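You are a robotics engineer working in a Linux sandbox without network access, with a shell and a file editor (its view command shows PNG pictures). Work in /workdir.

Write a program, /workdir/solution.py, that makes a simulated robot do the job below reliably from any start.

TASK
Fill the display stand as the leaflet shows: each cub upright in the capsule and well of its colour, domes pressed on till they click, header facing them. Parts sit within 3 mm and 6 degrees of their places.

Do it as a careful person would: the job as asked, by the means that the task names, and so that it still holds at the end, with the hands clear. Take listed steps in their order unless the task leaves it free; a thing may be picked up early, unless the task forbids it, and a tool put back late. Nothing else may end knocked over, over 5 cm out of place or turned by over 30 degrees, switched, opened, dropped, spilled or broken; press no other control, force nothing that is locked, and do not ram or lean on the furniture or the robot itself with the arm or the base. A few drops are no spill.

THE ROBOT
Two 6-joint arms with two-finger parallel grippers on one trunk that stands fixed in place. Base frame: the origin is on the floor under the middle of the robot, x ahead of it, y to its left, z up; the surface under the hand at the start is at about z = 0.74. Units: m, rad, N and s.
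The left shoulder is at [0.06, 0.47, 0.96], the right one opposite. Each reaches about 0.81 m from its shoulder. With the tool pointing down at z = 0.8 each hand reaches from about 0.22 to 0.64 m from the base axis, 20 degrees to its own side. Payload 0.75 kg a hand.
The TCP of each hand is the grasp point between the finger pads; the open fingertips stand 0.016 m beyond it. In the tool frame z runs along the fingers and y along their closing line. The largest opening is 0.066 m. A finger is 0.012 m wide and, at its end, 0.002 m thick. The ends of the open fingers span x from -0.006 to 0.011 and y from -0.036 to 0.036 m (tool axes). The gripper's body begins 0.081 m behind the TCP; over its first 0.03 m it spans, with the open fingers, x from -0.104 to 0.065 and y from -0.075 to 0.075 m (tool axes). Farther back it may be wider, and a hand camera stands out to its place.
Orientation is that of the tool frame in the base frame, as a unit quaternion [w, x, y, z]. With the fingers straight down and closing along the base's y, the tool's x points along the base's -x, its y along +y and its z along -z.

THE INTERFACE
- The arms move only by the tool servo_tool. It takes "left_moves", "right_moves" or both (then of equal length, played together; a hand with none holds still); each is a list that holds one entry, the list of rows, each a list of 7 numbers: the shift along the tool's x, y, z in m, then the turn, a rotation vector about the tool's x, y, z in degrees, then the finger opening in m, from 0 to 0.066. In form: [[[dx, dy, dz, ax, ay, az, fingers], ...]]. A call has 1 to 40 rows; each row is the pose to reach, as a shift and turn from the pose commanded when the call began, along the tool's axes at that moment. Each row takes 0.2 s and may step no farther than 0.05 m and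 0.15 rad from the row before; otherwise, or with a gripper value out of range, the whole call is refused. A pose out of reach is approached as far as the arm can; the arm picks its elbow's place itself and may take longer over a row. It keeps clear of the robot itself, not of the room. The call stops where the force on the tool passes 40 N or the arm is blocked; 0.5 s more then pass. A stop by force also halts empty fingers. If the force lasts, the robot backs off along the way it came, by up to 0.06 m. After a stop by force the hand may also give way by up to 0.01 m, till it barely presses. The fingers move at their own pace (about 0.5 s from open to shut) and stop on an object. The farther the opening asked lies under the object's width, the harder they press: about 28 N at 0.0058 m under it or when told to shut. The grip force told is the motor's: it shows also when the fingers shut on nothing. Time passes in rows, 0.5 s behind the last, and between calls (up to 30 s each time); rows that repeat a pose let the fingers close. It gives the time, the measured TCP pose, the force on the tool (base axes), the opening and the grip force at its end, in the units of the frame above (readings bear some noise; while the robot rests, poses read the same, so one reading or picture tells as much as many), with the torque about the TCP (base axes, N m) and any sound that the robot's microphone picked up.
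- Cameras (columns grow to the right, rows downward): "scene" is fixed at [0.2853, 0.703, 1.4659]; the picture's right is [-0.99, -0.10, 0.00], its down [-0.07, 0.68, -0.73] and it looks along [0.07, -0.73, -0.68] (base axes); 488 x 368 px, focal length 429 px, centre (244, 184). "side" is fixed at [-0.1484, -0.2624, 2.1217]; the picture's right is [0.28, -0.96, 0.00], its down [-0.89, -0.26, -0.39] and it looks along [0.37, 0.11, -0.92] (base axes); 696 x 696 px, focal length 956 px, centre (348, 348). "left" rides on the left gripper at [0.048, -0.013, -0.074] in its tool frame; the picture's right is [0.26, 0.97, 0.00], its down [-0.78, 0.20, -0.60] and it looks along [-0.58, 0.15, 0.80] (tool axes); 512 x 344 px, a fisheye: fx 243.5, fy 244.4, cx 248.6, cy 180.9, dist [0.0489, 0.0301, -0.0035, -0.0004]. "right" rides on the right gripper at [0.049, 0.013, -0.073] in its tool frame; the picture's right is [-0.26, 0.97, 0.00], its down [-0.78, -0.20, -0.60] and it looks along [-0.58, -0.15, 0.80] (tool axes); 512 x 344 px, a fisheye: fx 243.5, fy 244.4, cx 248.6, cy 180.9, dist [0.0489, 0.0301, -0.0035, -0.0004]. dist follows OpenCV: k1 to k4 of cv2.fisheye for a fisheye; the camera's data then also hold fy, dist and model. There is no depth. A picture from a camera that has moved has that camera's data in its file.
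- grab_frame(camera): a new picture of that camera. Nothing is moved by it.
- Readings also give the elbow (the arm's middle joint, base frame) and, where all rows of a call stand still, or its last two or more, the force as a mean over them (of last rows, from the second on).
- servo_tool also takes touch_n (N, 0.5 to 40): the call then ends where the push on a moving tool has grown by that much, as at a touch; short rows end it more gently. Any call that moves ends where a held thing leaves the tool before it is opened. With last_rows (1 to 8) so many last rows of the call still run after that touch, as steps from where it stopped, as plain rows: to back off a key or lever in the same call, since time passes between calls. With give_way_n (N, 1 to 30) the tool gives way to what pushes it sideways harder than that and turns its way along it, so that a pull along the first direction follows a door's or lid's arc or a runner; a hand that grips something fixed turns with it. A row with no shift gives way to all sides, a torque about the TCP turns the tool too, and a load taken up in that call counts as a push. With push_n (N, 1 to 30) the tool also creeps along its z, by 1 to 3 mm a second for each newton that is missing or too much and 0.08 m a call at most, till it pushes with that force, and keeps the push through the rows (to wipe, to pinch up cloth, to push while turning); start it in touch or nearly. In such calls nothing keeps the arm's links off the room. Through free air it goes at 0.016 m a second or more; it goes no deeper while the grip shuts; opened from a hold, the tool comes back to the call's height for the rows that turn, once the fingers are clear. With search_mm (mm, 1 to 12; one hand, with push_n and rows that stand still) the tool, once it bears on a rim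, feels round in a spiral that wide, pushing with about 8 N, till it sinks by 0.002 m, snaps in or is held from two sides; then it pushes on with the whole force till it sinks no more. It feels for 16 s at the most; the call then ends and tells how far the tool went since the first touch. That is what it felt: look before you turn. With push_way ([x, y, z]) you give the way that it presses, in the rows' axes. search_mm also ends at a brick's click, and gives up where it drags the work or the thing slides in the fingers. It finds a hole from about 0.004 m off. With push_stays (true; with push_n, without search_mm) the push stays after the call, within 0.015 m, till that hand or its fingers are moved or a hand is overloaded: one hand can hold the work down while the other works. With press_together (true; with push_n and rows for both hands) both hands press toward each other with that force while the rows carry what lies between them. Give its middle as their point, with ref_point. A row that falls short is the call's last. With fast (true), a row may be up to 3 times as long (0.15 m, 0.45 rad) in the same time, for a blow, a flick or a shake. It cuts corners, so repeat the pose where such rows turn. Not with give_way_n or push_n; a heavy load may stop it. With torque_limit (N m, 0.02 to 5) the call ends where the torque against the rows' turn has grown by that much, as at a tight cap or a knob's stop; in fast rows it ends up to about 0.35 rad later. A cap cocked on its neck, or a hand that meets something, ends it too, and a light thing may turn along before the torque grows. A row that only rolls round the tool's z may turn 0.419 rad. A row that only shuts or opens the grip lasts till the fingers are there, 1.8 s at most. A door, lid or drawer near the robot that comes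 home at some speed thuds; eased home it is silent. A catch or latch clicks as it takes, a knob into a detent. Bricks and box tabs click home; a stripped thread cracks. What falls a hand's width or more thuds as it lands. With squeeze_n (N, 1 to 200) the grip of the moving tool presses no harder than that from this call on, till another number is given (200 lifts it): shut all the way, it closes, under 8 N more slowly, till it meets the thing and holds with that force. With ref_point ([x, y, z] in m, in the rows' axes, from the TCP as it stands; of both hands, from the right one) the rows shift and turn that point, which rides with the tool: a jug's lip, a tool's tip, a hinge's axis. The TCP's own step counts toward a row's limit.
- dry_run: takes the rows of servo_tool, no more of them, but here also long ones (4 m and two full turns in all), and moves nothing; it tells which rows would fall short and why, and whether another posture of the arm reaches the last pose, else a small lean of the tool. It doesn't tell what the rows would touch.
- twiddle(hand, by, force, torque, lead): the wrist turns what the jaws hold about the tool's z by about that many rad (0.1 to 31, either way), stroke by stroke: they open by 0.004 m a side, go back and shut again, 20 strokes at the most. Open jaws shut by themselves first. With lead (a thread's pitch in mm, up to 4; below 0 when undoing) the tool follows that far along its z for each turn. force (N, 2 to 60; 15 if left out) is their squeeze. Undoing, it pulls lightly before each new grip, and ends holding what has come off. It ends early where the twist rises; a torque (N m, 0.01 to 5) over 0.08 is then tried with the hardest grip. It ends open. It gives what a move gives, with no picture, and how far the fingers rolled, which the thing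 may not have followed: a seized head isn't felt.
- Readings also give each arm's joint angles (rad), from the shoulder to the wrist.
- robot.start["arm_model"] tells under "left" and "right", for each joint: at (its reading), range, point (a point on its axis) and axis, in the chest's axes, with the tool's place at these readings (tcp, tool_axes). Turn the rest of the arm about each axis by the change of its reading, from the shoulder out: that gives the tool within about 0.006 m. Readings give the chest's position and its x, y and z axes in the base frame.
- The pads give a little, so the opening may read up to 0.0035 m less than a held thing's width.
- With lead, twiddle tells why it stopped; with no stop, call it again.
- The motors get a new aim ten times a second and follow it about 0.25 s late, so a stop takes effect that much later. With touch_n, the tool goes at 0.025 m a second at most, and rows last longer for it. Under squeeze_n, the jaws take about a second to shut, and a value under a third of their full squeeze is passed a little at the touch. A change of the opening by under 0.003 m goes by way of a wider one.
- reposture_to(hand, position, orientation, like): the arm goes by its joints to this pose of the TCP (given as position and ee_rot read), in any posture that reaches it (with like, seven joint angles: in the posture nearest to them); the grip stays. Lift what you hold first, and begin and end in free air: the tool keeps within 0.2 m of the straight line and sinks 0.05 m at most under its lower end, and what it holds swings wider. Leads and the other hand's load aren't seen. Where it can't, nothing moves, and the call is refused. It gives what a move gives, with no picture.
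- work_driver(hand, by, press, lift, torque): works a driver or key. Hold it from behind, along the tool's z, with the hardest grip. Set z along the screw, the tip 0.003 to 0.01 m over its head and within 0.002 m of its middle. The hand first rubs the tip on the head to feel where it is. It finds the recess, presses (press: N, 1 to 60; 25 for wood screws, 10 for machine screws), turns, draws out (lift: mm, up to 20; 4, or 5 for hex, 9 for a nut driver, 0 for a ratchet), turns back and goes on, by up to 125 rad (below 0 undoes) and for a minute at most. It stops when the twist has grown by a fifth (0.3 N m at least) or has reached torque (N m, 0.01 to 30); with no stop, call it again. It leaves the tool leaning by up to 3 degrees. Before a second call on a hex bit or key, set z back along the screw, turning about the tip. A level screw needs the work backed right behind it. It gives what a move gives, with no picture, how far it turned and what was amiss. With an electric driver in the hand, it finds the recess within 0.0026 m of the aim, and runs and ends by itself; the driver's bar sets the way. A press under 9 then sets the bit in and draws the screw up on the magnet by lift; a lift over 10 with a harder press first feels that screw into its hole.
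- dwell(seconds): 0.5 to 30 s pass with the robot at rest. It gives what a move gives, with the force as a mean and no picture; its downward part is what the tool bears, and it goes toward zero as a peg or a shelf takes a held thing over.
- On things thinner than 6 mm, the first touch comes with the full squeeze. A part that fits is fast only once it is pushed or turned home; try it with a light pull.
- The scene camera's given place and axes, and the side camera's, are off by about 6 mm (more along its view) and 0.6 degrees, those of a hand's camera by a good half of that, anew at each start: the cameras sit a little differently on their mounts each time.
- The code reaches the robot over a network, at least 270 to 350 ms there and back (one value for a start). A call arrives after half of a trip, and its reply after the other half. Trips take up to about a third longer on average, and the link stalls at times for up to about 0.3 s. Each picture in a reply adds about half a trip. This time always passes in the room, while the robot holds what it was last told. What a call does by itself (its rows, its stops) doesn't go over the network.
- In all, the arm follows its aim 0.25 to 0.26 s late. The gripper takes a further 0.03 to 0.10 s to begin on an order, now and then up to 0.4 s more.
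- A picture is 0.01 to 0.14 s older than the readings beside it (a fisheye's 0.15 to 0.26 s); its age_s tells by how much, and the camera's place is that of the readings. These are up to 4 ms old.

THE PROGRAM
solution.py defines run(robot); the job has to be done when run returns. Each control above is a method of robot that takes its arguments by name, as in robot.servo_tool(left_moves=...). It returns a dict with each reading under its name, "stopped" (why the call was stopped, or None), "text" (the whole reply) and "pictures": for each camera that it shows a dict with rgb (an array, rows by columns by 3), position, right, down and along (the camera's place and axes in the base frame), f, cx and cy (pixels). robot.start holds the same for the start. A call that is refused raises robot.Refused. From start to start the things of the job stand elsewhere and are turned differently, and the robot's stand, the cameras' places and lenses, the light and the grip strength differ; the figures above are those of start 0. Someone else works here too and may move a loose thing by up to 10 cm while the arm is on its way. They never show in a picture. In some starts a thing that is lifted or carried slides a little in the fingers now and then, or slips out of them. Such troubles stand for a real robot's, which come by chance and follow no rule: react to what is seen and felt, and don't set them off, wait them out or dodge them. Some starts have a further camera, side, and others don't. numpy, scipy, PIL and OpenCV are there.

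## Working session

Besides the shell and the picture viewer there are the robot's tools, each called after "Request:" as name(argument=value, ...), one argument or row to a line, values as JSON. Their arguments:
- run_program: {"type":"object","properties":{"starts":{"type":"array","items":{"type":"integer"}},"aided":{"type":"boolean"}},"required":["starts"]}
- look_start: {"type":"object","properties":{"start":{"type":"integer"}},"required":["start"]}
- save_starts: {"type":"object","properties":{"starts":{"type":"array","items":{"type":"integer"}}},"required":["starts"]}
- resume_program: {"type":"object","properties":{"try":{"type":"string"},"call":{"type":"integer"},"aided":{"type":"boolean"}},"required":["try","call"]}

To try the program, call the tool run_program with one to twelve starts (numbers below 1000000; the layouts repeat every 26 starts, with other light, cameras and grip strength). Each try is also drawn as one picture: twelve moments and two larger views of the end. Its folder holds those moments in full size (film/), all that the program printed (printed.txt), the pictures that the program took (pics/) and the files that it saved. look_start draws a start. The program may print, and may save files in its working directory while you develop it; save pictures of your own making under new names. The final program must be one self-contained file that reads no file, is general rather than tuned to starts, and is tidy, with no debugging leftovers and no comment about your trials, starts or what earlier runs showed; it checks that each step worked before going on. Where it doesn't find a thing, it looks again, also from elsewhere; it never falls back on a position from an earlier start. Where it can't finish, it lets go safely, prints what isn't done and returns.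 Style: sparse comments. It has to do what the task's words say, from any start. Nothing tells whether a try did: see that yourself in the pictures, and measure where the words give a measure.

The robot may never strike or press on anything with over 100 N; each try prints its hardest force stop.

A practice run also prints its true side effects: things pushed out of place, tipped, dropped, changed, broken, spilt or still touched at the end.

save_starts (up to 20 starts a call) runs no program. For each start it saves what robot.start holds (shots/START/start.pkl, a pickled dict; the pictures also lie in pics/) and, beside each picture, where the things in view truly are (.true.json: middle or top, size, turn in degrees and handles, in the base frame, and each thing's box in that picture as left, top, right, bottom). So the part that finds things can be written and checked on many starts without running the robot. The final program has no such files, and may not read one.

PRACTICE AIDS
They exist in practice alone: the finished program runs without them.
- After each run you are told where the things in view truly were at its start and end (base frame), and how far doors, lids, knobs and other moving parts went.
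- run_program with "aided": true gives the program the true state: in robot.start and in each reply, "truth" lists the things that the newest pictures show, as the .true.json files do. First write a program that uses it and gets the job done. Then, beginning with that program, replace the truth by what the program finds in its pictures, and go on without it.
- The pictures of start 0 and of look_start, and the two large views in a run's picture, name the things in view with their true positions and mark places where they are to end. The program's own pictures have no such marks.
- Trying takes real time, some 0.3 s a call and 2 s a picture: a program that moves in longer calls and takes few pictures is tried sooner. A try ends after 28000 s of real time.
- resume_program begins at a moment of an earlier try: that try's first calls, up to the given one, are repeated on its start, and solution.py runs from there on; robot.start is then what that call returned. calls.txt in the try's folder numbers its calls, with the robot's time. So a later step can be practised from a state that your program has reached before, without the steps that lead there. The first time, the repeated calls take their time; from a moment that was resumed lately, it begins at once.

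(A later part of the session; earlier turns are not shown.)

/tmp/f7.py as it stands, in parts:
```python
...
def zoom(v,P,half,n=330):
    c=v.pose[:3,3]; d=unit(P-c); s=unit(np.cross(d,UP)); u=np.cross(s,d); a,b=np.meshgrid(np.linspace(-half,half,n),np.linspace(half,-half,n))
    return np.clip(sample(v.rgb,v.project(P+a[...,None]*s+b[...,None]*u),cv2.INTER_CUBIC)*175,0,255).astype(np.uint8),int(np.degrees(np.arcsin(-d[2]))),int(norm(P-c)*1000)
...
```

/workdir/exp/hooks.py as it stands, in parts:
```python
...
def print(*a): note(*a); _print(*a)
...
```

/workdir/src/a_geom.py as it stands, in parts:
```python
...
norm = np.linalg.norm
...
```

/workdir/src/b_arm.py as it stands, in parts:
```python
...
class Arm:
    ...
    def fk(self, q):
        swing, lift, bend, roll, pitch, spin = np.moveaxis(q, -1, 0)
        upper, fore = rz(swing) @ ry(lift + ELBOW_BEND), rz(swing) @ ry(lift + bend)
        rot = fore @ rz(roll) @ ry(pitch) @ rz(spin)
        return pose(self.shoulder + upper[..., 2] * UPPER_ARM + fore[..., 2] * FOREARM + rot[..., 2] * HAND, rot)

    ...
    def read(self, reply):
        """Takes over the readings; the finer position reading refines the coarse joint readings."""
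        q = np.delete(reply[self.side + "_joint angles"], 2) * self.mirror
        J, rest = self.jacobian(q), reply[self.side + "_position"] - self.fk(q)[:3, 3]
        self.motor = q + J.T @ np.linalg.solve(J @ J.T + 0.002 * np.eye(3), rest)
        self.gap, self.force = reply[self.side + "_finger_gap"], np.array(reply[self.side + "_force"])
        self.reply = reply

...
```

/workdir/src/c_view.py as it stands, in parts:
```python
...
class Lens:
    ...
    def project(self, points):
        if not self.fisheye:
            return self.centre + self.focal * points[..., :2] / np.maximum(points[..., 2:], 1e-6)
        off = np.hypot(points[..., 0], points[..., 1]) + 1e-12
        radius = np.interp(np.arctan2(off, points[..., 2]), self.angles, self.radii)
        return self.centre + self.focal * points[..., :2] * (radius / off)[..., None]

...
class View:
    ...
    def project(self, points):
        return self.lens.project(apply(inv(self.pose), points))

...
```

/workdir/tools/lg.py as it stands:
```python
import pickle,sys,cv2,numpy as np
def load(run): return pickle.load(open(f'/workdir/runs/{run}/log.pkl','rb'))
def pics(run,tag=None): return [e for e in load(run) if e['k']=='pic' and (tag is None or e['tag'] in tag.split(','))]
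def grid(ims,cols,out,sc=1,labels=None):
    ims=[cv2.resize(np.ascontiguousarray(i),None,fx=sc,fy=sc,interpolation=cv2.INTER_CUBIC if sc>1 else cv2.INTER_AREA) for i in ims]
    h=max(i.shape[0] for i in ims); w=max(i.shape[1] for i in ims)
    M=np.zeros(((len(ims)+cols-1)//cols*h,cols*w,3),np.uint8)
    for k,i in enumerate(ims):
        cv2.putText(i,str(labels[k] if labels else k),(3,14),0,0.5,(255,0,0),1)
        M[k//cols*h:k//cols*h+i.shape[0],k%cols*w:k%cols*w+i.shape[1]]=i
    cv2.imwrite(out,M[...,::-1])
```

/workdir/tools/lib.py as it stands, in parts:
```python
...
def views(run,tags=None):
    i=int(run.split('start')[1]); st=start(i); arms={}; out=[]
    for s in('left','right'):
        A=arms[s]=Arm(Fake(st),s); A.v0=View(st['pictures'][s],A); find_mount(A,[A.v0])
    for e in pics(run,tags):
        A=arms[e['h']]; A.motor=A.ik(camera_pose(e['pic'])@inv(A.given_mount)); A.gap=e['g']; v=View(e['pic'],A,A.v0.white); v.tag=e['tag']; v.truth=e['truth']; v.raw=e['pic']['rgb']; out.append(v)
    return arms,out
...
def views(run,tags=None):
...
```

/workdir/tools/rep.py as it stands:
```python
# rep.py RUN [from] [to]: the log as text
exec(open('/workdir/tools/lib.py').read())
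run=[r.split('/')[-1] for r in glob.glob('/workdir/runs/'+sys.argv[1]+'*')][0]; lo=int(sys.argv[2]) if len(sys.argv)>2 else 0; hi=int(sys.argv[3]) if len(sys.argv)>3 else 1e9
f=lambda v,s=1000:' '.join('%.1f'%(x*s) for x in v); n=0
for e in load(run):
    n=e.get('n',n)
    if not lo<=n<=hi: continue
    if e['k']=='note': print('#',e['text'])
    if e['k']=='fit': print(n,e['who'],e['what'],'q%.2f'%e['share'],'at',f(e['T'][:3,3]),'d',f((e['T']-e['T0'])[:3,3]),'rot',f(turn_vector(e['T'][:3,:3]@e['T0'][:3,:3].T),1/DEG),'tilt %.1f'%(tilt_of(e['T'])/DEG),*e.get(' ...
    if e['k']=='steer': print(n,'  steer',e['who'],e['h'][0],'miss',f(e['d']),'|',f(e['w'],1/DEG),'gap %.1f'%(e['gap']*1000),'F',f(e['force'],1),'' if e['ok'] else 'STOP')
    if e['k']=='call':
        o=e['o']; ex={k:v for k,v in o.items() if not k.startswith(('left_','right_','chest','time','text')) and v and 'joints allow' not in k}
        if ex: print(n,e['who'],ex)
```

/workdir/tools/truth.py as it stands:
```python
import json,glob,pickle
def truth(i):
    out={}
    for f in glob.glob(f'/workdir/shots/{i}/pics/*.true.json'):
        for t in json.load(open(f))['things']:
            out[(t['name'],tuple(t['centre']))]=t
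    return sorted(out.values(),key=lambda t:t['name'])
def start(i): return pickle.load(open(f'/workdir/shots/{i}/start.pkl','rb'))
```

```bash
cd /workdir && export OMP_NUM_THREADS=1; python3 tools/rep.py 016_start2 40 150 | cut -c1-170; ls runs/016_start2 runs/016_start2/film
```

```text
# 20 [array([ 0.9, -0.6,  0.9, -1. , -0.4, -1.4]), array([-0.8, -0.3,  0. ,  2.7, -0.3, -3.8])] [0.0009 0.0017]
42 see_loose insert q0.85 at 352.8 -59.7 740.6 d 0.9 1.2 0.6 rot -0.1 -0.0 -0.2 tilt 0.1
43   steer pick r miss -1.7 0.0 -1.3 | 0.1 0.3 0.1 gap 65.9 F -2.9 -6.0 3.6 
44 see_loose insert q0.89 at 352.7 -59.7 740.5 d -0.2 0.1 -0.1 rot 0.1 0.2 0.0 tilt 0.2
45   steer pick r miss -1.1 -0.1 0.5 | 0.4 0.5 0.1 gap 65.9 F -5.4 -7.7 3.6 
48   steer pick r miss 0.8 -0.5 1.1 | -0.4 0.1 -0.0 gap 53.4 F 2.1 3.1 -6.7 
49 see_held insert q0.74 at 354.1 -57.3 784.9 d 2.1 1.7 0.5 rot 0.3 -0.1 0.2 tilt 0.8
51 see_held insert q0.75 at 494.1 -44.7 793.1 d -0.2 -1.9 0.9 rot -0.1 0.2 -0.2 tilt 1.0
51 see_display stand q0.60 at 507.8 -36.5 739.9 d 0.9 2.8 -0.1 rot -0.0 -0.0 0.3 tilt 0.0
52   steer put r miss -2.8 -1.1 0.1 | -0.5 0.4 -0.7 gap 53.4 F -11.3 -9.5 2.8 
53 see_held insert q0.75 at 499.9 -37.2 759.5 d 0.2 0.1 -0.4 rot 0.1 0.3 0.1 tilt 0.6
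53 see_display stand q1.00 at 507.2 -37.5 740.9 d -0.7 -1.0 0.9 rot -0.1 0.0 -0.4 tilt 0.1
54   steer put r miss -2.8 -1.1 -4.8 | -1.1 0.7 -1.0 gap 53.4 F 14.9 12.8 2.0 
55 see_held insert q0.77 at 499.3 -37.8 753.9 d -0.0 0.1 0.1 rot -0.8 -0.2 0.0 tilt 1.0
55 see_display stand q0.95 at 507.1 -37.3 740.8 d -0.1 0.2 -0.1 rot -0.0 -0.0 -0.0 tilt 0.2
58   steer put r miss 4.2 3.8 14.7 | 0.6 -0.7 0.4 gap 61.4 F 13.5 11.1 -4.3 
61 see_loose pink cup q0.71 at 342.6 -461.9 739.6 d 2.6 2.1 -0.4 rot -0.1 -0.2 -0.0 tilt 0.2
62   steer pick r miss 5.6 -2.3 6.3 | -0.5 -1.2 0.1 gap 64.4 F 2.9 -1.5 3.8 
63 see_loose pink cup q0.74 at 342.9 -462.3 740.3 d 0.3 -0.5 0.8 rot -0.5 0.5 -0.0 tilt 0.7
64   steer pick r miss 0.6 -0.1 1.0 | -1.2 -1.2 -0.4 gap 64.4 F -7.4 3.4 4.1 
67   steer pick r miss -0.5 1.0 -2.2 | 0.4 0.4 0.0 gap 47.0 F 1.3 -0.9 -4.8 
68 see_held pink cup q0.76 at 344.4 -464.3 788.7 d 0.9 -0.8 1.2 rot -0.2 -0.1 -0.0 tilt 1.3
70 see_held pink cup q0.83 at 487.8 23.5 796.6 d 0.4 0.2 -0.6 rot 0.2 -0.1 -0.0 tilt 0.6
70 see_display stand q0.45 at 506.7 -37.8 741.3 d -0.4 -0.5 0.5 rot -0.4 0.3 -0.4 tilt 0.6
71   steer put r miss 1.1 -0.3 0.1 | 0.4 -0.5 -0.0 gap 47.0 F -11.4 -12.3 3.4 
72 see_held pink cup q0.60 at 482.1 27.4 767.3 d -1.0 -0.4 0.6 rot -0.1 -0.3 -0.0 tilt 1.1
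72 see_display stand q0.49 at 508.1 -37.9 740.9 d 1.4 -0.1 -0.4 rot 0.3 -0.1 0.8 tilt 0.3
73   steer put r miss 0.8 0.3 -1.1 | 0.7 -0.2 0.4 gap 47.0 F -12.9 -11.8 5.1 
74 see_held pink cup q0.63 at 484.9 27.2 755.3 d 1.0 0.7 -0.3 rot 0.0 -0.3 0.0 tilt 1.0
74 see_display stand q0.85 at 508.5 -37.7 740.5 d 0.4 0.3 -0.4 rot 0.2 0.3 0.1 tilt 0.5
77   steer put r miss 0.9 3.1 6.5 | 0.1 0.1 0.4 gap 55.0 F 13.3 14.1 -5.2 
80 see_loose blue cup q1.00 at 440.0 -352.0 747.4 d 2.0 2.0 3.4 rot -0.2 -0.0 -0.0 tilt 0.2
81   steer pick r miss 1.2 0.8 4.1 | 0.1 -0.1 0.6 gap 63.8 F 1.1 -0.6 3.9 
82 see_loose blue cup q0.98 at 440.1 -352.0 747.0 d 0.1 0.0 -0.4 rot -0.3 0.0 -0.0 tilt 0.5
83   steer pick r miss 1.8 1.4 1.5 | -0.0 -0.2 0.6 gap 63.8 F -1.9 -1.1 3.8 
86   steer pick r miss 1.5 -1.5 -1.2 | -1.1 0.9 -0.6 gap 46.4 F 7.8 3.9 -4.6 
87 see_held blue cup q0.68 at 438.1 -350.4 790.1 d -1.1 -0.4 -3.1 rot 0.1 -0.0 -0.0 tilt 1.2
90 see_held blue cup q0.72 at 499.0 -43.4 799.4 d 0.7 -0.7 0.9 rot 0.0 0.1 -0.0 tilt 1.1
90 see_display stand q0.81 at 507.1 -37.0 741.7 d -1.4 0.6 1.1 rot -0.6 -0.2 -0.6 tilt 0.6
91   steer put r miss -3.4 0.1 -0.8 | 0.5 -0.1 0.2 gap 46.4 F -10.0 -10.8 2.1 
92 see_held blue cup q0.96 at 499.2 -39.0 769.0 d -0.2 0.0 0.6 rot 0.1 0.0 -0.0 tilt 1.1
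92 see_display stand q0.81 at 507.0 -37.3 741.5 d -0.1 -0.2 -0.2 rot 0.1 0.4 -0.1 tilt 0.8
93   steer put r miss 0.4 -0.1 -0.1 | 0.1 0.8 0.1 gap 46.4 F 11.5 10.4 3.0 
94 see_held blue cup q0.89 at 496.8 -39.0 756.7 d 0.7 0.1 1.1 rot -0.1 0.1 -0.0 tilt 0.7
94 see_display stand q0.81 at 507.2 -37.5 741.3 d 0.2 -0.3 -0.1 rot 0.1 0.1 -0.1 tilt 0.8
97   steer put r miss 6.1 5.9 19.7 | 1.1 -1.3 0.0 gap 54.5 F 4.3 3.6 -4.9 
100 see_loose yellow cup q0.62 at 280.1 -338.1 732.3 d 2.1 -1.1 -7.7 rot 0.1 -0.0 0.0 tilt 0.1
101   steer pick r miss 5.2 1.5 7.3 | 0.7 -1.3 -0.3 gap 64.3 F 0.7 1.1 3.3 
102 see_loose yellow cup q0.52 at 284.3 -336.1 734.1 d 4.3 2.0 1.8 rot -0.3 -0.1 -0.0 tilt 0.2
103   steer pick r miss -0.4 0.2 1.4 | 0.8 -2.0 -0.4 gap 64.3 F -7.3 -2.7 3.0 
106   steer pick r miss -2.2 -0.4 -0.6 | -0.6 1.2 -0.5 gap 45.9 F 6.2 3.5 -5.4 
107 see_held yellow cup q0.62 at 285.5 -338.1 779.9 d -1.7 -2.3 0.4 rot 0.0 -0.1 0.0 tilt 1.5
109 see_held yellow cup q0.64 at 509.3 -109.2 800.9 d 0.7 -0.4 -0.2 rot -0.0 -0.1 -0.0 tilt 1.0
109 see_display stand q0.70 at 507.0 -37.9 741.9 d -0.2 -0.3 0.6 rot 0.1 -0.6 -0.1 tilt 0.3
110   steer put r miss 0.5 0.4 1.6 | 0.2 -0.2 -0.0 gap 45.9 F 3.8 2.5 3.2 
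111 see_held yellow cup q0.53 at 504.8 -106.0 767.3 d -1.6 1.2 0.7 rot 0.0 -0.0 0.0 tilt 0.5
111 see_display stand q0.90 at 507.1 -37.7 741.4 d 0.1 0.2 -0.5 rot -0.2 0.0 0.0 tilt 0.5
112   steer put r miss 0.2 -0.8 -0.1 | 0.2 -0.7 -0.7 gap 45.9 F -17.2 -9.7 2.8 
113 see_held yellow cup q0.49 at 506.6 -105.8 756.4 d -0.0 -0.1 0.3 rot 0.0 -0.0 0.0 tilt 0.9
113 see_display stand q0.87 at 507.2 -37.7 741.3 d 0.1 -0.1 -0.1 rot -0.3 0.1 0.1 tilt 0.8
116   steer put r miss 2.4 3.7 7.8 | 0.7 -0.1 0.4 gap 53.9 F 4.8 2.9 -5.7 
120 see_loose pink cub q1.00 at 326.7 83.2 743.2 d 0.7 1.2 3.2 rot -0.2 -0.4 -0.2 tilt 0.4
121   steer pick l miss -1.6 -0.5 -0.7 | -1.0 -0.3 0.3 gap 42.1 F -6.0 7.3 2.9 
122 see_loose pink cub q1.00 at 327.2 83.4 742.1 d 0.5 0.3 -1.1 rot 0.2 0.3 0.4 tilt 0.1
123   steer pick l miss 0.4 1.5 -1.2 | -0.8 0.0 0.9 gap 42.1 F -4.4 5.7 3.1 
126   steer pick l miss 2.9 -2.9 5.5 | 0.2 -0.1 0.1 gap 19.1 F 5.2 -7.7 -4.3 
127 see_held pink cub q0.86 at 323.1 84.6 780.3 d -1.2 -1.6 -1.3 rot -0.2 0.2 2.7 tilt 0.4
129 see_held pink cub q0.86 at 479.2 25.8 803.5 d -0.9 0.1 -0.6 rot 0.1 0.1 -0.2 tilt 1.2
129 see_display stand q0.65 at 509.9 -36.2 743.0 d 2.7 1.5 1.8 rot 0.2 -0.1 0.4 tilt 0.6
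130   steer put l miss -2.0 -0.9 1.1 | -1.1 -0.4 0.3 gap 19.1 F -13.9 11.5 1.3 
131 see_held pink cub q0.84 at 488.7 30.5 773.0 d -0.0 -0.1 1.8 rot 0.2 0.3 1.2 tilt 1.1
131 see_display stand q0.66 at 510.2 -36.5 743.0 d 0.3 -0.3 -0.1 rot -0.4 0.0 0.2 tilt 1.0
132   steer put l miss -1.5 0.0 -2.1 | -1.0 0.2 -1.2 gap 19.0 F 9.9 -7.8 4.5 
133 see_held pink cub q0.70 at 489.2 28.2 760.9 d 0.4 -1.1 -1.0 rot 0.4 -0.0 1.2 tilt 0.4
133 see_display stand q0.74 at 509.6 -37.7 742.2 d -0.6 -1.2 -0.8 rot 1.2 0.7 -1.5 tilt 1.0
136   steer put l miss 4.3 -4.3 7.0 | -0.4 0.2 -0.3 gap 27.3 F 13.7 -12.7 -2.8 
139 see_loose blue cub q1.00 at 420.1 208.2 739.1 d 1.1 5.2 -4.9 rot -0.2 -0.1 0.9 tilt 0.2
140   steer pick l miss 2.8 0.6 3.3 | 0.3 -0.0 0.1 gap 42.1 F 1.4 -0.6 2.7 
141 see_loose blue cub q0.98 at 419.8 208.0 740.7 d -0.3 -0.2 1.6 rot -0.3 0.1 0.2 tilt 0.6
142   steer pick l miss -1.4 -0.1 -0.5 | -0.6 -0.5 0.4 gap 42.1 F -7.1 1.1 3.2 
145   steer pick l miss -0.8 -0.3 -0.3 | 0.2 0.5 0.4 gap 20.3 F 5.7 -4.2 -6.8 
146 see_held blue cub q0.96 at 422.2 208.2 786.4 d 1.4 0.0 0.4 rot -0.1 0.1 0.3 tilt 1.0
148 see_held blue cub q0.94 at 497.9 -36.8 805.9 d -0.1 0.2 -0.7 rot 0.0 0.1 0.0 tilt 1.5
148 see_display stand q0.74 at 511.1 -36.5 742.2 d 1.5 1.2 0.1 rot -0.7 -1.2 1.6 tilt 0.5
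149   steer put l miss 0.4 -0.3 2.0 | 0.4 -0.1 0.1 gap 20.3 F 1.0 -0.9 4.1 
150 see_held blue cub q0.78 at 499.6 -38.4 771.1 d -0.0 -0.2 0.8 rot -0.1 0.1 -0.1 tilt 0.9
150 see_display stand q0.72 at 511.2 -35.9 742.4 d 0.1 0.5 0.2 rot -0.2 -0.1 0.1 tilt 0.8
runs/016_start2:
calls.txt
film
film.png
log.pkl
pics
printed.txt
solution.py

runs/016_start2/film:
00_0s.png
01_28s.png
02_56s.png
03_80s.png
04_116s.png
05_148s.png
06_186s.png
07_236s.png
08_302s.png
09_355s.png
10_444s.png
11_526s.png
```

View /workdir/runs/016_start24/film.png

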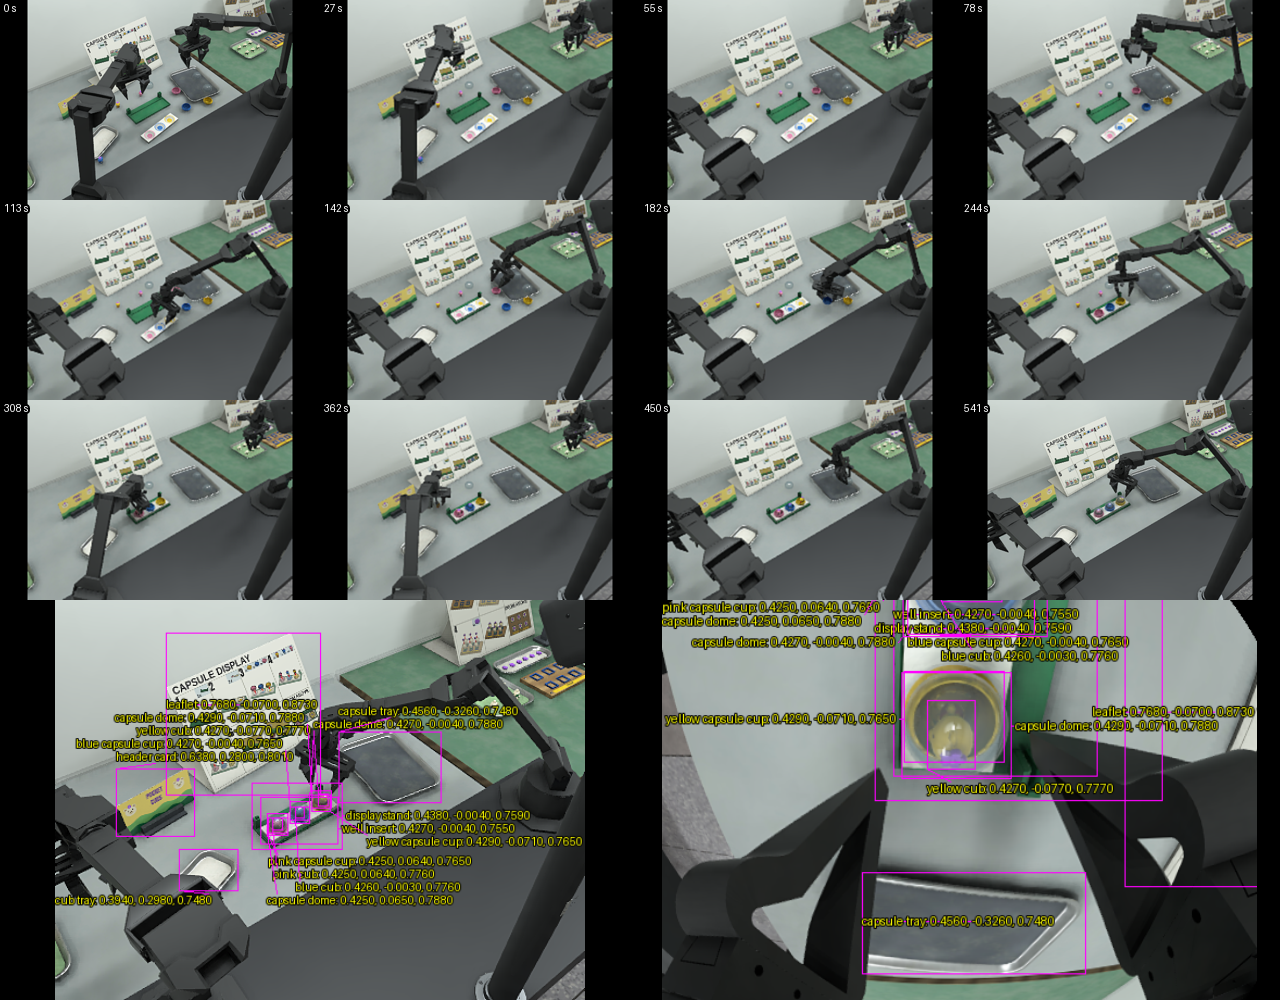

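```bash
cd /workdir && export OMP_NUM_THREADS=1; python3 tools/rep.py 016_start24 178 260 | cut -c1-150; tail -3 runs/016_start24/calls.txt; cat runs/016_start24/printed.txt | tail -5
```

```text
178   steer pick l miss -0.4 1.6 -0.9 | -0.0 -0.9 0.0 gap 42.5 F 0.7 -1.0 3.2 
179 see_loose yellow cub q0.82 at 544.1 111.9 741.5 d 0.6 -0.1 -0.2 rot 0.2 -0.1 1.1 tilt 0.2
180   steer pick l miss 0.7 0.1 1.2 | 0.0 -1.1 1.1 gap 42.5 F -1.5 -0.8 4.2 
183   steer pick l miss 1.0 -1.4 4.3 | 0.4 0.6 -0.5 gap 19.8 F 14.6 -11.2 -5.0 
184 see_held yellow cub q0.86 at 543.0 112.1 781.9 d -0.6 -1.0 -0.3 rot -0.1 0.2 -0.4 tilt 0.8
186 see_held yellow cub q0.85 at 314.1 -1.5 790.0 d -0.1 0.3 -0.2 rot -0.2 0.3 0.3 tilt 0.6
187   steer put l miss -1.4 -2.1 12.2 | -1.8 -0.6 -0.1 gap 19.8 F -3.5 10.1 4.8 
188 see_held yellow cub q0.84 at 311.3 2.9 740.0 d 0.3 -0.3 0.1 rot -0.0 0.2 -0.4 tilt 2.0
189   steer put l miss -0.8 0.2 -0.1 | -1.5 -0.5 0.3 gap 19.8 F -0.7 4.2 4.8 
190 see_held yellow cub q0.79 at 310.0 0.8 740.0 d -0.4 0.1 -0.1 rot -0.1 0.2 -0.3 tilt 1.6
193   steer put l miss 0.9 -1.2 3.8 | -0.2 0.0 0.4 gap 27.8 F 0.2 0.0 -6.4 
198 see_loose yellow cub q0.88 at 309.2 1.3 740.2 d -0.7 0.5 0.1 rot -1.3 -1.0 -0.6 tilt 0.3
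199   steer pick r miss -2.3 1.1 0.4 | -0.2 -0.1 0.1 gap 41.9 F -5.4 -12.5 2.7 
200 see_loose yellow cub q0.87 at 308.8 1.3 740.2 d -0.4 -0.1 0.1 rot -0.2 0.4 -0.2 tilt 0.1
201   steer pick r miss -0.2 -1.9 -1.2 | -0.5 0.4 -0.2 gap 41.9 F -4.1 -9.4 3.5 
204   steer pick r miss 0.6 1.7 3.4 | -0.5 0.2 0.0 gap 19.6 F 6.2 12.7 -4.2 
205 see_held yellow cub q0.89 at 307.8 0.8 782.4 d -0.6 0.9 0.6 rot 0.2 0.2 -0.1 tilt 0.6
208 see_held yellow cub q0.82 at 424.3 -70.9 807.1 d -0.4 -1.5 -1.3 rot -0.4 -0.1 -0.0 tilt 1.4
208 see_display stand q0.64 at 437.1 -3.3 742.4 d 2.1 2.1 0.4 rot 0.7 1.1 -0.2 tilt 0.3
209   steer put r miss 5.1 2.8 12.3 | 1.6 -1.8 -0.4 gap 19.6 F -11.3 -11.2 6.7 
210 see_held yellow cub q0.85 at 421.6 -75.3 759.4 d 0.2 0.1 -0.4 rot -0.2 -0.0 -0.1 tilt 2.2
210 see_display stand q0.50 at 437.5 -4.8 742.0 d 0.4 -1.5 -0.4 rot -0.4 0.3 -0.1 tilt 0.2
211   steer put r miss 1.9 -1.1 0.7 | 1.2 -1.4 -0.5 gap 19.6 F -11.6 -11.2 6.0 
212 see_held yellow cub q0.79 at 425.2 -72.9 759.8 d -0.0 -0.3 0.4 rot -0.2 -0.0 -0.2 tilt 2.2
212 see_display stand q0.60 at 437.4 -5.6 742.1 d -0.1 -0.8 0.1 rot 0.3 -0.5 0.1 tilt 0.4
215   steer put r miss 1.3 4.4 8.8 | 0.2 0.2 0.0 gap 27.6 F 11.5 12.7 -3.1 
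218 see_loose dome q1.00 at 372.2 -355.5 746.3 d -3.8 -1.5 2.3 rot -0.0 -0.0 -0.0 tilt 0.0
219   steer pick r miss 1.4 -0.3 2.9 | 0.1 -0.1 0.1 gap 63.7 F 1.4 0.5 4.3 
220 see_loose dome q1.00 at 372.4 -355.3 746.9 d 0.2 0.1 0.5 rot 0.0 0.0 -0.0 tilt 0.0
221   steer pick r miss -0.5 0.0 -0.5 | 0.4 -0.6 0.2 gap 63.7 F -9.0 -2.4 3.1 
224   steer pick r miss -1.4 1.0 -1.2 | 0.0 0.6 -0.4 gap 47.9 F 2.0 0.8 -5.0 
225 see_held dome q0.96 at 373.8 -356.9 792.9 d -0.2 -0.4 -0.0 rot -0.0 -0.0 0.0 tilt 0.6
228 see_held dome q0.66 at 425.1 58.2 818.4 d -0.2 -1.0 -0.2 rot 0.0 -0.0 -0.0 tilt 0.2
228 see_display stand q0.75 at 437.1 -5.0 742.1 d -0.3 0.6 0.0 rot -0.4 -0.2 0.1 tilt 0.5
229   steer put r miss -1.7 1.7 -0.7 | 0.5 -0.1 0.1 gap 47.7 F -5.9 -8.6 2.6 
230 see_held dome q0.44 at 421.5 64.8 785.9 d -3.9 3.9 -1.6 rot -0.0 -0.0 0.0 tilt 0.8
230 see_display stand q0.59 at 437.2 -5.3 742.2 d 0.1 -0.2 0.0 rot -0.0 -0.2 -0.1 tilt 0.7
231   steer put r miss 2.1 -3.3 -1.4 | 0.3 -0.1 -0.9 gap 47.7 F -5.7 -5.4 3.0 
232 see_held dome q0.48 at 424.8 68.1 775.4 d 3.2 2.4 -0.7 rot 0.0 0.0 0.0 tilt 0.8
232 see_display stand q0.62 at 437.6 -5.3 742.4 d 0.4 -0.0 0.3 rot 0.0 0.9 0.1 tilt 0.3
235   steer put r miss 3.4 3.6 9.4 | 0.9 -0.9 -0.0 gap 55.4 F -1.0 0.0 -6.1 
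239 see_loose dome q0.90 at 588.6 -109.7 739.0 d 1.6 -0.7 -1.0 rot 0.1 -0.2 -0.0 tilt 0.2
240   steer pick r miss 0.6 -1.2 1.1 | -0.2 0.0 -0.5 gap 64.6 F -0.2 1.8 3.1 
241 see_loose dome q0.78 at 588.6 -109.6 740.6 d -0.0 0.1 1.5 rot 0.2 0.1 0.0 tilt 0.3
242   steer pick r miss 1.1 -0.1 -0.6 | 0.1 -0.1 -0.6 gap 64.6 F -4.0 -1.8 5.8 
245   steer pick r miss 1.3 2.3 7.0 | -0.0 0.4 0.1 gap 48.8 F 16.8 10.9 -4.8 
246 see_held dome q0.65 at 588.6 -110.8 778.9 d 1.3 1.1 0.4 rot 0.1 -0.2 0.0 tilt 0.7
248 see_held dome q0.85 at 425.2 -11.8 811.9 d -1.9 -4.8 2.5 rot 0.1 -0.3 -0.0 tilt 1.1
248 see_display stand q0.73 at 436.8 -5.7 742.1 d -0.8 -0.4 -0.3 rot 0.7 1.1 0.3 tilt 1.5
249   steer put r miss 0.8 -1.1 0.8 | -0.7 0.6 0.8 gap 48.8 F 0.4 2.0 3.1 
250 see_held dome q0.73 at 425.4 -5.1 786.3 d -0.5 -0.0 -0.2 rot 0.2 0.0 -0.0 tilt 1.7
250 see_display stand q0.62 at 437.3 -6.1 741.5 d 0.4 -0.4 -0.6 rot 0.1 -0.6 0.1 tilt 1.0
251   steer put r miss 0.3 -0.7 -1.7 | -1.0 0.1 0.4 gap 48.8 F -0.6 2.1 4.7 
252 see_held dome q0.86 at 426.2 -4.7 776.1 d -0.1 1.0 -0.2 rot -0.0 -0.0 0.0 tilt 1.8
252 see_display stand q0.62 at 437.1 -6.1 741.0 d -0.1 -0.1 -0.5 rot 0.1 -0.3 0.1 tilt 0.8
255   steer put r miss 0.6 5.4 8.4 | 0.5 0.4 -0.6 gap 56.8 F 2.0 1.4 -4.9 
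258 see_loose dome q1.00 at 486.5 -382.6 746.7 d -3.5 -2.6 2.7 rot -0.1 0.0 0.0 tilt 0.1
259   steer pick r miss 5.1 -1.5 12.2 | -0.1 -1.1 -0.0 gap 63.8 F 2.3 1.5 3.6 
260 see_loose dome q0.98 at 486.7 -382.7 746.8 d 0.3 -0.2 0.1 rot 0.2 -0.1 0.0 tilt 0.2
274 537.8 s grab_frame
275 540.5 s servo_tool
276 540.8 s grab_frame
calls 276 cpu 52 t 540.5
```

```bash
cd /workdir && cat > solution.py <<'EOF'
import numpy as np
from scipy.spatial.transform import Rotation as R
def run(robot):
    o=robot.start
    print([k for k in o.keys() if not k.startswith(('left','right'))])
    q=o['right_ee_rot']; M=R.from_quat([*q[1:],q[0]]).as_matrix(); print(M.round(2))
    d=M.T@[0,0,-1]
    def rep(o):
        ex=[l for l in o['text'].split('\n') if not l.startswith(('time','left_','right_','chest'))]
        print(np.round(np.array(o['right_position'])*1000,1),o['right_force'],o['right_finger_gap'],o['right_grip_force'],ex)
    rep(o)
    for k in range(12):
        o=robot.servo_tool(right_moves=[[[*(d*0.003),0,0,0,0]]*3]); rep(o)
        if k%3==2:
            p=robot.grab_frame(camera='right')
            print([(t['name'],t['centre'],t.get('tilt')) for t in p['truth'] if t['name'].startswith(('capsule dome','pink'))])
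        if o['stopped']: break
EOF
```

```text
(no output)
```

Request:
resume_program(
  try="016_start24",
  call=251,
  aided=true,
)

```text
start 24: the program ran to its end; ended at 512 s after 16 calls; force stops 0; side effects: display insert is still touched; display cup blue is still touched; display dome blue is still touched; picture: runs/017_start24/film.png
truly, at the start (base frame, m): display stand middle [0.438, -0.004, 0.759], turned -88.0 degrees; well insert middle [0.302, 0.024, 0.747], turned -80.0 degrees; header card middle [0.638, 0.28, 0.801], turned -81.0 degrees; pink capsule cup middle [0.457, -0.198, 0.751], turned -26.0 degrees; pink cub middle [0.548, -0.026, 0.758], turned 146.0 degrees; blue capsule cup middle [0.329, -0.163, 0.751], turned 103.0 degrees; blue cub middle [0.297, 0.341, 0.758], turned -76.0 degrees; yellow capsule cup middle [0.297, -0.284, 0.751], turned 97.0 degrees; yellow cub middle [0.545, 0.115, 0.758], turned 142.0 degrees; capsule dome middle [0.376, -0.354, 0.759], turned -98.0 degrees; capsule dome middle [0.587, -0.109, 0.755], turned 154.0 degrees; capsule dome middle [0.49, -0.38, 0.759], turned -101.0 degrees; cub tray middle [0.394, 0.298, 0.748], turned -65.0 degrees; capsule tray middle [0.456, -0.326, 0.748], turned -98.0 degrees; card holder middle [0.637, 0.28, 0.752], turned -81.0 degrees
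truly, at the end (base frame, m): display stand middle [0.442, 0.0, 0.759], turned -88.0 degrees; well insert middle [0.431, 0.001, 0.755], turned -88.0 degrees; header card middle [0.638, 0.28, 0.801], turned -81.0 degrees; pink capsule cup middle [0.429, 0.068, 0.765], turned -36.0 degrees; pink cub middle [0.426, 0.064, 0.776], turned -82.0 degrees; blue capsule cup middle [0.432, 0.001, 0.765], turned -134.0 degrees; blue cub middle [0.431, 0.001, 0.776], turned -87.0 degrees; yellow capsule cup middle [0.433, -0.068, 0.765], turned 31.0 degrees; yellow cub middle [0.431, -0.073, 0.776], turned -80.0 degrees; capsule dome middle [0.429, 0.068, 0.788], turned 115.0 degrees; capsule dome middle [0.432, 0.001, 0.787], turned -169.0 degrees; capsule dome middle [0.49, -0.38, 0.759], turned -101.0 degrees; cub tray middle [0.394, 0.298, 0.748], turned -65.0 degrees; capsule tray middle [0.456, -0.326, 0.748], turned -98.0 degrees; leaflet middle [0.768, -0.07, 0.873], turned -82.0 degrees; road wheel middle [0.405, 0.649, 0.751], turned -90.0 degrees

[ 4.267e+02 -6.000e-01  7.926e+02] [-1.1, -1.7, 4.6] 0.0487 33.3 ["right joints allow a turn about the tool's z of: [3.665, -2.443]", 'heard: snap']
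[ 4.271e+02 -2.000e-01  7.921e+02] [-2.2, -2.9, 8.9] 0.0487 32.8 ["right joints allow a turn about the tool's z of: [3.665, -2.443]"]
[ 4.272e+02 -2.000e-01  7.918e+02] [-5.0, -4.7, 10.0] 0.0487 33.1 ["right joints allow a turn about the tool's z of: [3.665, -2.443]"]
[428.2   0.8 791.9] [-4.6, -3.9, 11.6] 0.0487 32.7 ["right joints allow a turn about the tool's z of: [3.665, -2.443]"]
[('pink capsule cup', [0.426, 0.065, 0.765], 0), ('pink cub', [0.422, 0.061, 0.776], 32), ('capsule dome', [0.426, 0.065, 0.788], 0), ('capsule dome', [0.429, -0.002, 0.787], 1), ('capsule dome', [0.49, -0.38, 0.759], 0)]
[428.8   1.4 791.8] [-6.6, -5.0, 14.5] 0.0487 33.4 ["right joints allow a turn about the tool's z of: [3.665, -2.443]"]
[429.4   2.1 791.6] [-6.7, -6.1, 15.8] 0.0487 32.7 ["right joints allow a turn about the tool's z of: [3.665, -2.443]"]
[430.4   2.8 791.4] [-7.8, -8.2, 18.7] 0.0487 32.8 ["right joints allow a turn about the tool's z of: [3.665, -2.443]"]
[('pink capsule cup', [0.428, 0.068, 0.765], 0), ('pink cub', [0.425, 0.063, 0.776], 33), ('capsule dome', [0.428, 0.067, 0.788], 0), ('capsule dome', [0.431, 0.0, 0.787], 1), ('capsule dome', [0.49, -0.38, 0.759], 0)]
[430.8   3.6 790.4] [-9.6, -10.5, 20.1] 0.0487 33.3 ["right joints allow a turn about the tool's z of: [3.665, -2.443]"]
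[431.1   4.4 788.8] [-9.2, -9.6, 19.9] 0.0486 32.4 ["right joints allow a turn about the tool's z of: [3.665, -2.443]"]
[431.5   5.  785.2] [-9.3, -9.7, 20.2] 0.0486 33.4 ["right joints allow a turn about the tool's z of: [3.665, -2.443]"]
[('pink capsule cup', [0.429, 0.068, 0.765], 0), ('pink cub', [0.426, 0.064, 0.776], 33), ('capsule dome', [0.429, 0.068, 0.788], 0), ('capsule dome', [0.431, 0.0, 0.787], 0), ('capsule dome', [0.49, -0.38, 0.759], 0)]
[431.7   5.3 784.1] [-9.7, -8.9, 20.0] 0.0486 32.6 ["right joints allow a turn about the tool's z of: [3.665, -2.443]"]
[432.   6. 782.] [-10.2, -10.2, 20.0] 0.0484 31.8 ["right joints allow a turn about the tool's z of: [3.665, -2.443]"]
[432.1   6.4 781.7] [-9.6, -8.8, 22.7] 0.0479 29.9 ["right joints allow a turn about the tool's z of: [3.665, -2.443]"]
[('pink capsule cup', [0.429, 0.068, 0.765], 0), ('pink cub', [0.426, 0.064, 0.776], 33), ('capsule dome', [0.429, 0.068, 0.788], 0), ('capsule dome', [0.432, 0.001, 0.787], 0), ('capsule dome', [0.49, -0.38, 0.759], 0)]
```

```bash
cd /workdir && export OMP_NUM_THREADS=1; cat > v/t1.py <<'EOF'
exec(open('/workdir/tools/lib.py').read())
for run in ['015_start18','016_start24','016_start2','016_start15']:
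    L=load(run); print(run); last={}
    for e in L:
        if e['k']=='call':
            ex=[l for l in e['o']['text'].split('\n') if not l.startswith(('time','left_','right_','chest')) and 'joints allow' not in l]
            if ex: print('  ',e['n'],e['who'],[x[:110] for x in ex],[k for k in e['o'] if 'heard' in k])
        if e['k']=='pic' and e['truth']:
            for t in e['truth']:
                if t['name'].endswith(('cub','cup')):
                    tl=t.get('tilt',0)
                    if abs(tl-last.get(t['name'],0))>5: print('     ',e['n'],e['tag'],t['name'],'tilt',tl,t['centre']); last[t['name']]=tl
EOF
python3 v/t1.py; grep -c . runs/016_start24/calls.txt; head -c 600 runs/017_start24/printed.txt
```

```text
015_start18
   43 ['pick', 'steer', 'steer'] ["right hand out of reach, approached as far as the arm can: row 6 (row 6: the arm would meet the robot's body; "] []
   45 ['pick', 'steer', 'steer'] ["right hand out of reach, approached as far as the arm can: row 2 (row 2: the arm would meet the robot's body; "] []
      92 check blue capsule cup tilt 7 [0.391, -0.07, 0.824]
      98 put blue capsule cup tilt 0 [0.388, -0.056, 0.759]
      135 check pink cub tilt 6 [0.384, 0.015, 0.777]
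      139 put pink cub tilt 0 [0.385, 0.013, 0.77]
      159 put blue cub tilt 12 [0.393, -0.047, 0.771]
      180 put yellow cub tilt 30 [0.393, -0.129, 0.77]
      219 put blue cub tilt 0 [0.393, -0.045, 0.77]
016_start24
      91 check blue capsule cup tilt 6 [0.426, -0.004, 0.782]
      95 put blue capsule cup tilt 0 [0.426, -0.005, 0.765]
      214 put yellow cub tilt 12 [0.428, -0.071, 0.777]
      216 put yellow cub tilt 25 [0.426, -0.077, 0.777]
      272 check yellow cub tilt 16 [0.427, -0.073, 0.777]
      274 put yellow cub tilt 27 [0.427, -0.077, 0.777]
016_start2
      133 check pink cub tilt 7 [0.485, 0.025, 0.777]
      135 put pink cub tilt 16 [0.486, 0.023, 0.777]
      137 put pink cub tilt 9 [0.484, 0.024, 0.776]
      154 put pink cub tilt 0 [0.482, 0.025, 0.776]
      232 check blue cub tilt 6 [0.492, -0.041, 0.776]
      234 put blue cub tilt 28 [0.485, -0.044, 0.776]
      236 put blue cub tilt 55 [0.489, -0.042, 0.773]
   252 ['put', 'steer', 'steer'] ['heard: snap'] ['heard']
016_start15
      106 pick yellow capsule cup tilt 44 [0.239, -0.283, 0.758]
      108 put yellow capsule cup tilt 35 [0.238, -0.283, 0.795]
      114 check yellow capsule cup tilt 42 [0.375, -0.034, 0.778]
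      116 put yellow capsule cup tilt 53 [0.38, -0.029, 0.773]
      118 put yellow capsule cup tilt 32 [0.38, -0.027, 0.771]
      136 put yellow capsule cup tilt 0 [0.391, -0.028, 0.765]
      141 pick pink capsule cup tilt 32 [0.574, 0.03, 0.798]
      141 pick pink cub tilt 58 [0.563, 0.036, 0.804]
   142 ['pick', 'steer', 'steer'] ['left hand out of reach, approached as far as the arm can: row 6 (row 6: joint 6 at its end (1 is at the should'] []
      143 pick blue cub tilt 82 [0.575, 0.037, 0.751]
      148 put pink capsule cup tilt 0 [0.544, 0.025, 0.751]
      150 check pink cub tilt 64 [0.39, 0.037, 0.821]
      154 check blue capsule cup tilt 21 [0.39, 0.041, 0.769]
      156 put blue capsule cup tilt 0 [0.39, 0.041, 0.765]
   213 ['put', 'steer', 'steer'] ['heard: snap'] ['heard']
   224 ['bring', 'pick', 'grip'] ['stops so far: 1, the hardest at 40 N', 'stopped in row 1 (right hand): the force on the tool passed its limit at 40 N (the readings are from after the'] []
   226 ['pick', 'steer', 'steer'] ['stops so far: 1, the hardest at 40 N'] []
   228 ['put', 'travel', 'follow'] ['stops so far: 1, the hardest at 40 N'] []
   229 ['put', 'travel', 'follow'] ['stops so far: 1, the hardest at 40 N'] []
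   231 ['put', 'steer', 'steer'] ['stops so far: 1, the hardest at 40 N'] []
   233 ['put', 'steer', 'steer'] ['stops so far: 1, the hardest at 40 N'] []
   235 ['bring', 'put', 'grip'] ['stops so far: 1, the hardest at 40 N'] []
   237 ['put', 'steer', 'steer'] ['stops so far: 1, the hardest at 40 N'] []
276
['stopped', 'text', 'time', 'chest position', 'chest axes', 'heard', 'truth', 'pictures', 'arm_model']
[[-0.29 -0.95  0.11]
 [-0.87  0.31  0.39]
 [-0.4   0.01 -0.92]]
[ 4.267e+02 -6.000e-01  7.926e+02] [-1.1, -1.7, 4.6] 0.0487 33.3 ["right joints allow a turn about the tool's z of: [3.665, -2.443]", 'heard: snap']
[ 4.271e+02 -2.000e-01  7.921e+02] [-2.2, -2.9, 8.9] 0.0487 32.8 ["right joints allow a turn about the tool's z of: [3.665, -2.443]"]
[ 4.272e+02 -2.000e-01  7.918e+02] [-5.0, -4.7, 10.0] 0.0487 33.1 ["right joints allow a turn about the tool's z of: [3.665, -2.443]"]
[428.2   0.8 79
```

```bash
cd /workdir && export OMP_NUM_THREADS=1; cat > tools/zoom.py <<'EOF'
# zoom.py RUN n,n,.. name [half px] [scale] [cols]: crops round the true place of a thing
exec(open('/workdir/tools/lib.py').read())
run=[r.split('/')[-1] for r in glob.glob('/workdir/runs/'+sys.argv[1]+'*')][0]; L=load(run)
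want=[]
for a in sys.argv[2].split(','):
    a=a.split('-'); want+=list(range(int(a[0]),int(a[-1])+1))
name=sys.argv[3]; h=int(sys.argv[4]) if len(sys.argv)>4 else 90; sc=float(sys.argv[5]) if len(sys.argv)>5 else 2; cols=int(sys.argv[6]) if len(sys.argv)>6 else 4
arms,V=views(run); P=[e for e in L if e['k']=='pic']; ims=[]; lab=[]
for e,v in zip(P,V):
    if e['n'] not in want: continue
    v.arm.offset=e['off']
    ts=[t for t in e['truth'] if t['name'].startswith(name)]
    if not ts: continue
    t=min(ts,key=lambda t:norm(np.array(t['centre'])-v.arm.fk(v.motor)[:3,3]))
    c=v.project(np.array(t['centre']))
    im=cv2.getRectSubPix(np.clip(v.rgb*170,0,255).astype(np.uint8),(2*h,2*h),tuple(c.tolist()))
    ims.append(cv2.resize(im,None,fx=sc,fy=sc,interpolation=cv2.INTER_CUBIC)); lab.append('%d %s tilt %s'%(e['n'],e['tag'],t.get('tilt')))
grid(ims,cols,'/workdir/v/a.png',1,lab)
EOF
python3 tools/zoom.py 016_start2 80,82,85,87,92,94,96,98,129,131,133,135 "blue capsule" 80 2.2 4
```

```text
(no output)
```

View /workdir/v/a.png

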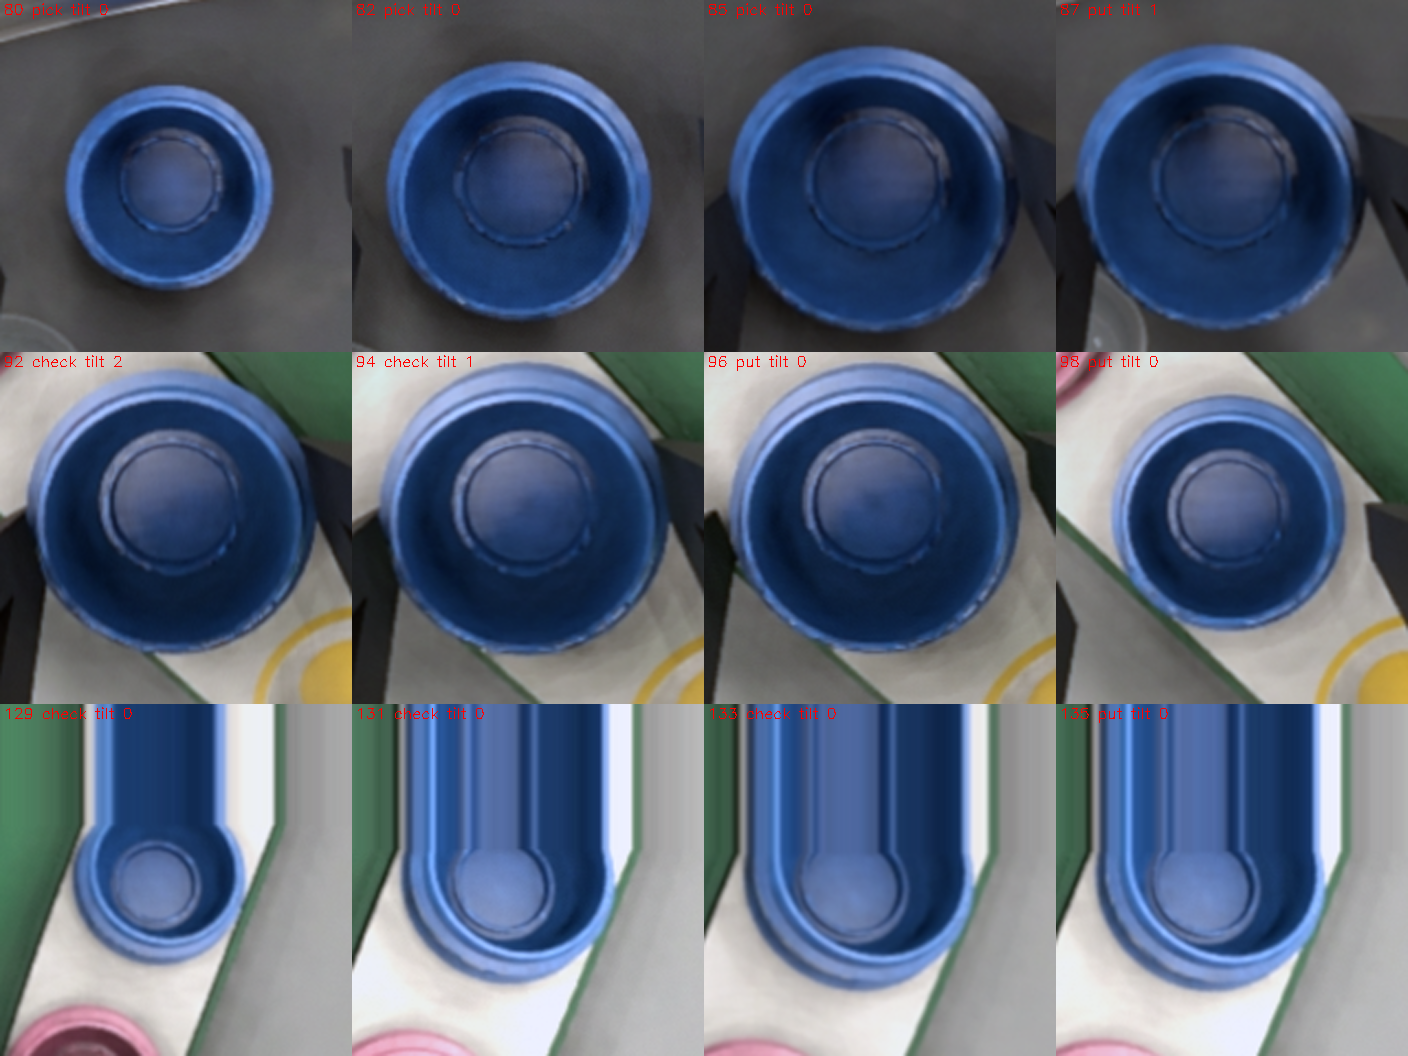

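```bash
cd /workdir && export OMP_NUM_THREADS=1; python3 tools/zoom.py 016_start2 129,131,133,135,137,154 "pink cub" 80 2.2 4; cp v/a.png v/b.png;  python3 tools/zoom.py 016_start2 148,150,152,154,156,228,230,232,234,236 "blue cub" 80 2.2 4; python3 -c "
import cv2,numpy as np
a=cv2.imread('v/b.png');b=cv2.imread('v/a.png');cv2.imwrite('v/a.png',np.vstack([a,b]))"; python3 tools/rep.py 016_start2 226 238 | cut -c1-150
```

```text
228 see_held dome q0.41 at 496.5 -48.1 814.5 d -1.7 -4.9 -2.0 rot 0.0 -0.0 -0.0 tilt 0.7
228 see_display stand q0.60 at 507.7 -42.3 742.5 d -0.8 -4.2 2.7 rot -1.1 1.5 -1.0 tilt 2.0
229   steer put r miss -2.6 0.4 -1.2 | 0.0 0.4 0.0 gap 0.2 F -14.2 -14.0 1.9 
230 see_held dome q0.59 at 498.5 -44.2 785.9 d -2.0 0.2 -3.1 rot -0.0 -0.0 -0.0 tilt 1.6
230 see_display stand q0.71 at 507.1 -38.1 741.4 d -0.6 4.2 -1.0 rot 0.3 -1.3 0.4 tilt 0.8
231   steer put r miss -4.4 1.8 -2.8 | 0.1 -0.4 0.7 gap 0.2 F -6.9 -6.6 3.5 
232 see_held dome q0.45 at 499.5 -39.2 772.7 d -1.1 2.5 -4.7 rot -0.0 0.0 0.0 tilt 1.1
232 see_display stand q0.57 at 506.6 -37.5 742.3 d -0.4 0.6 0.9 rot 0.2 -0.7 0.2 tilt 0.9
235   steer put r miss 11.6 -0.4 12.6 | 0.4 -1.0 -0.8 gap 8.1 F 8.1 6.9 -4.3 
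```

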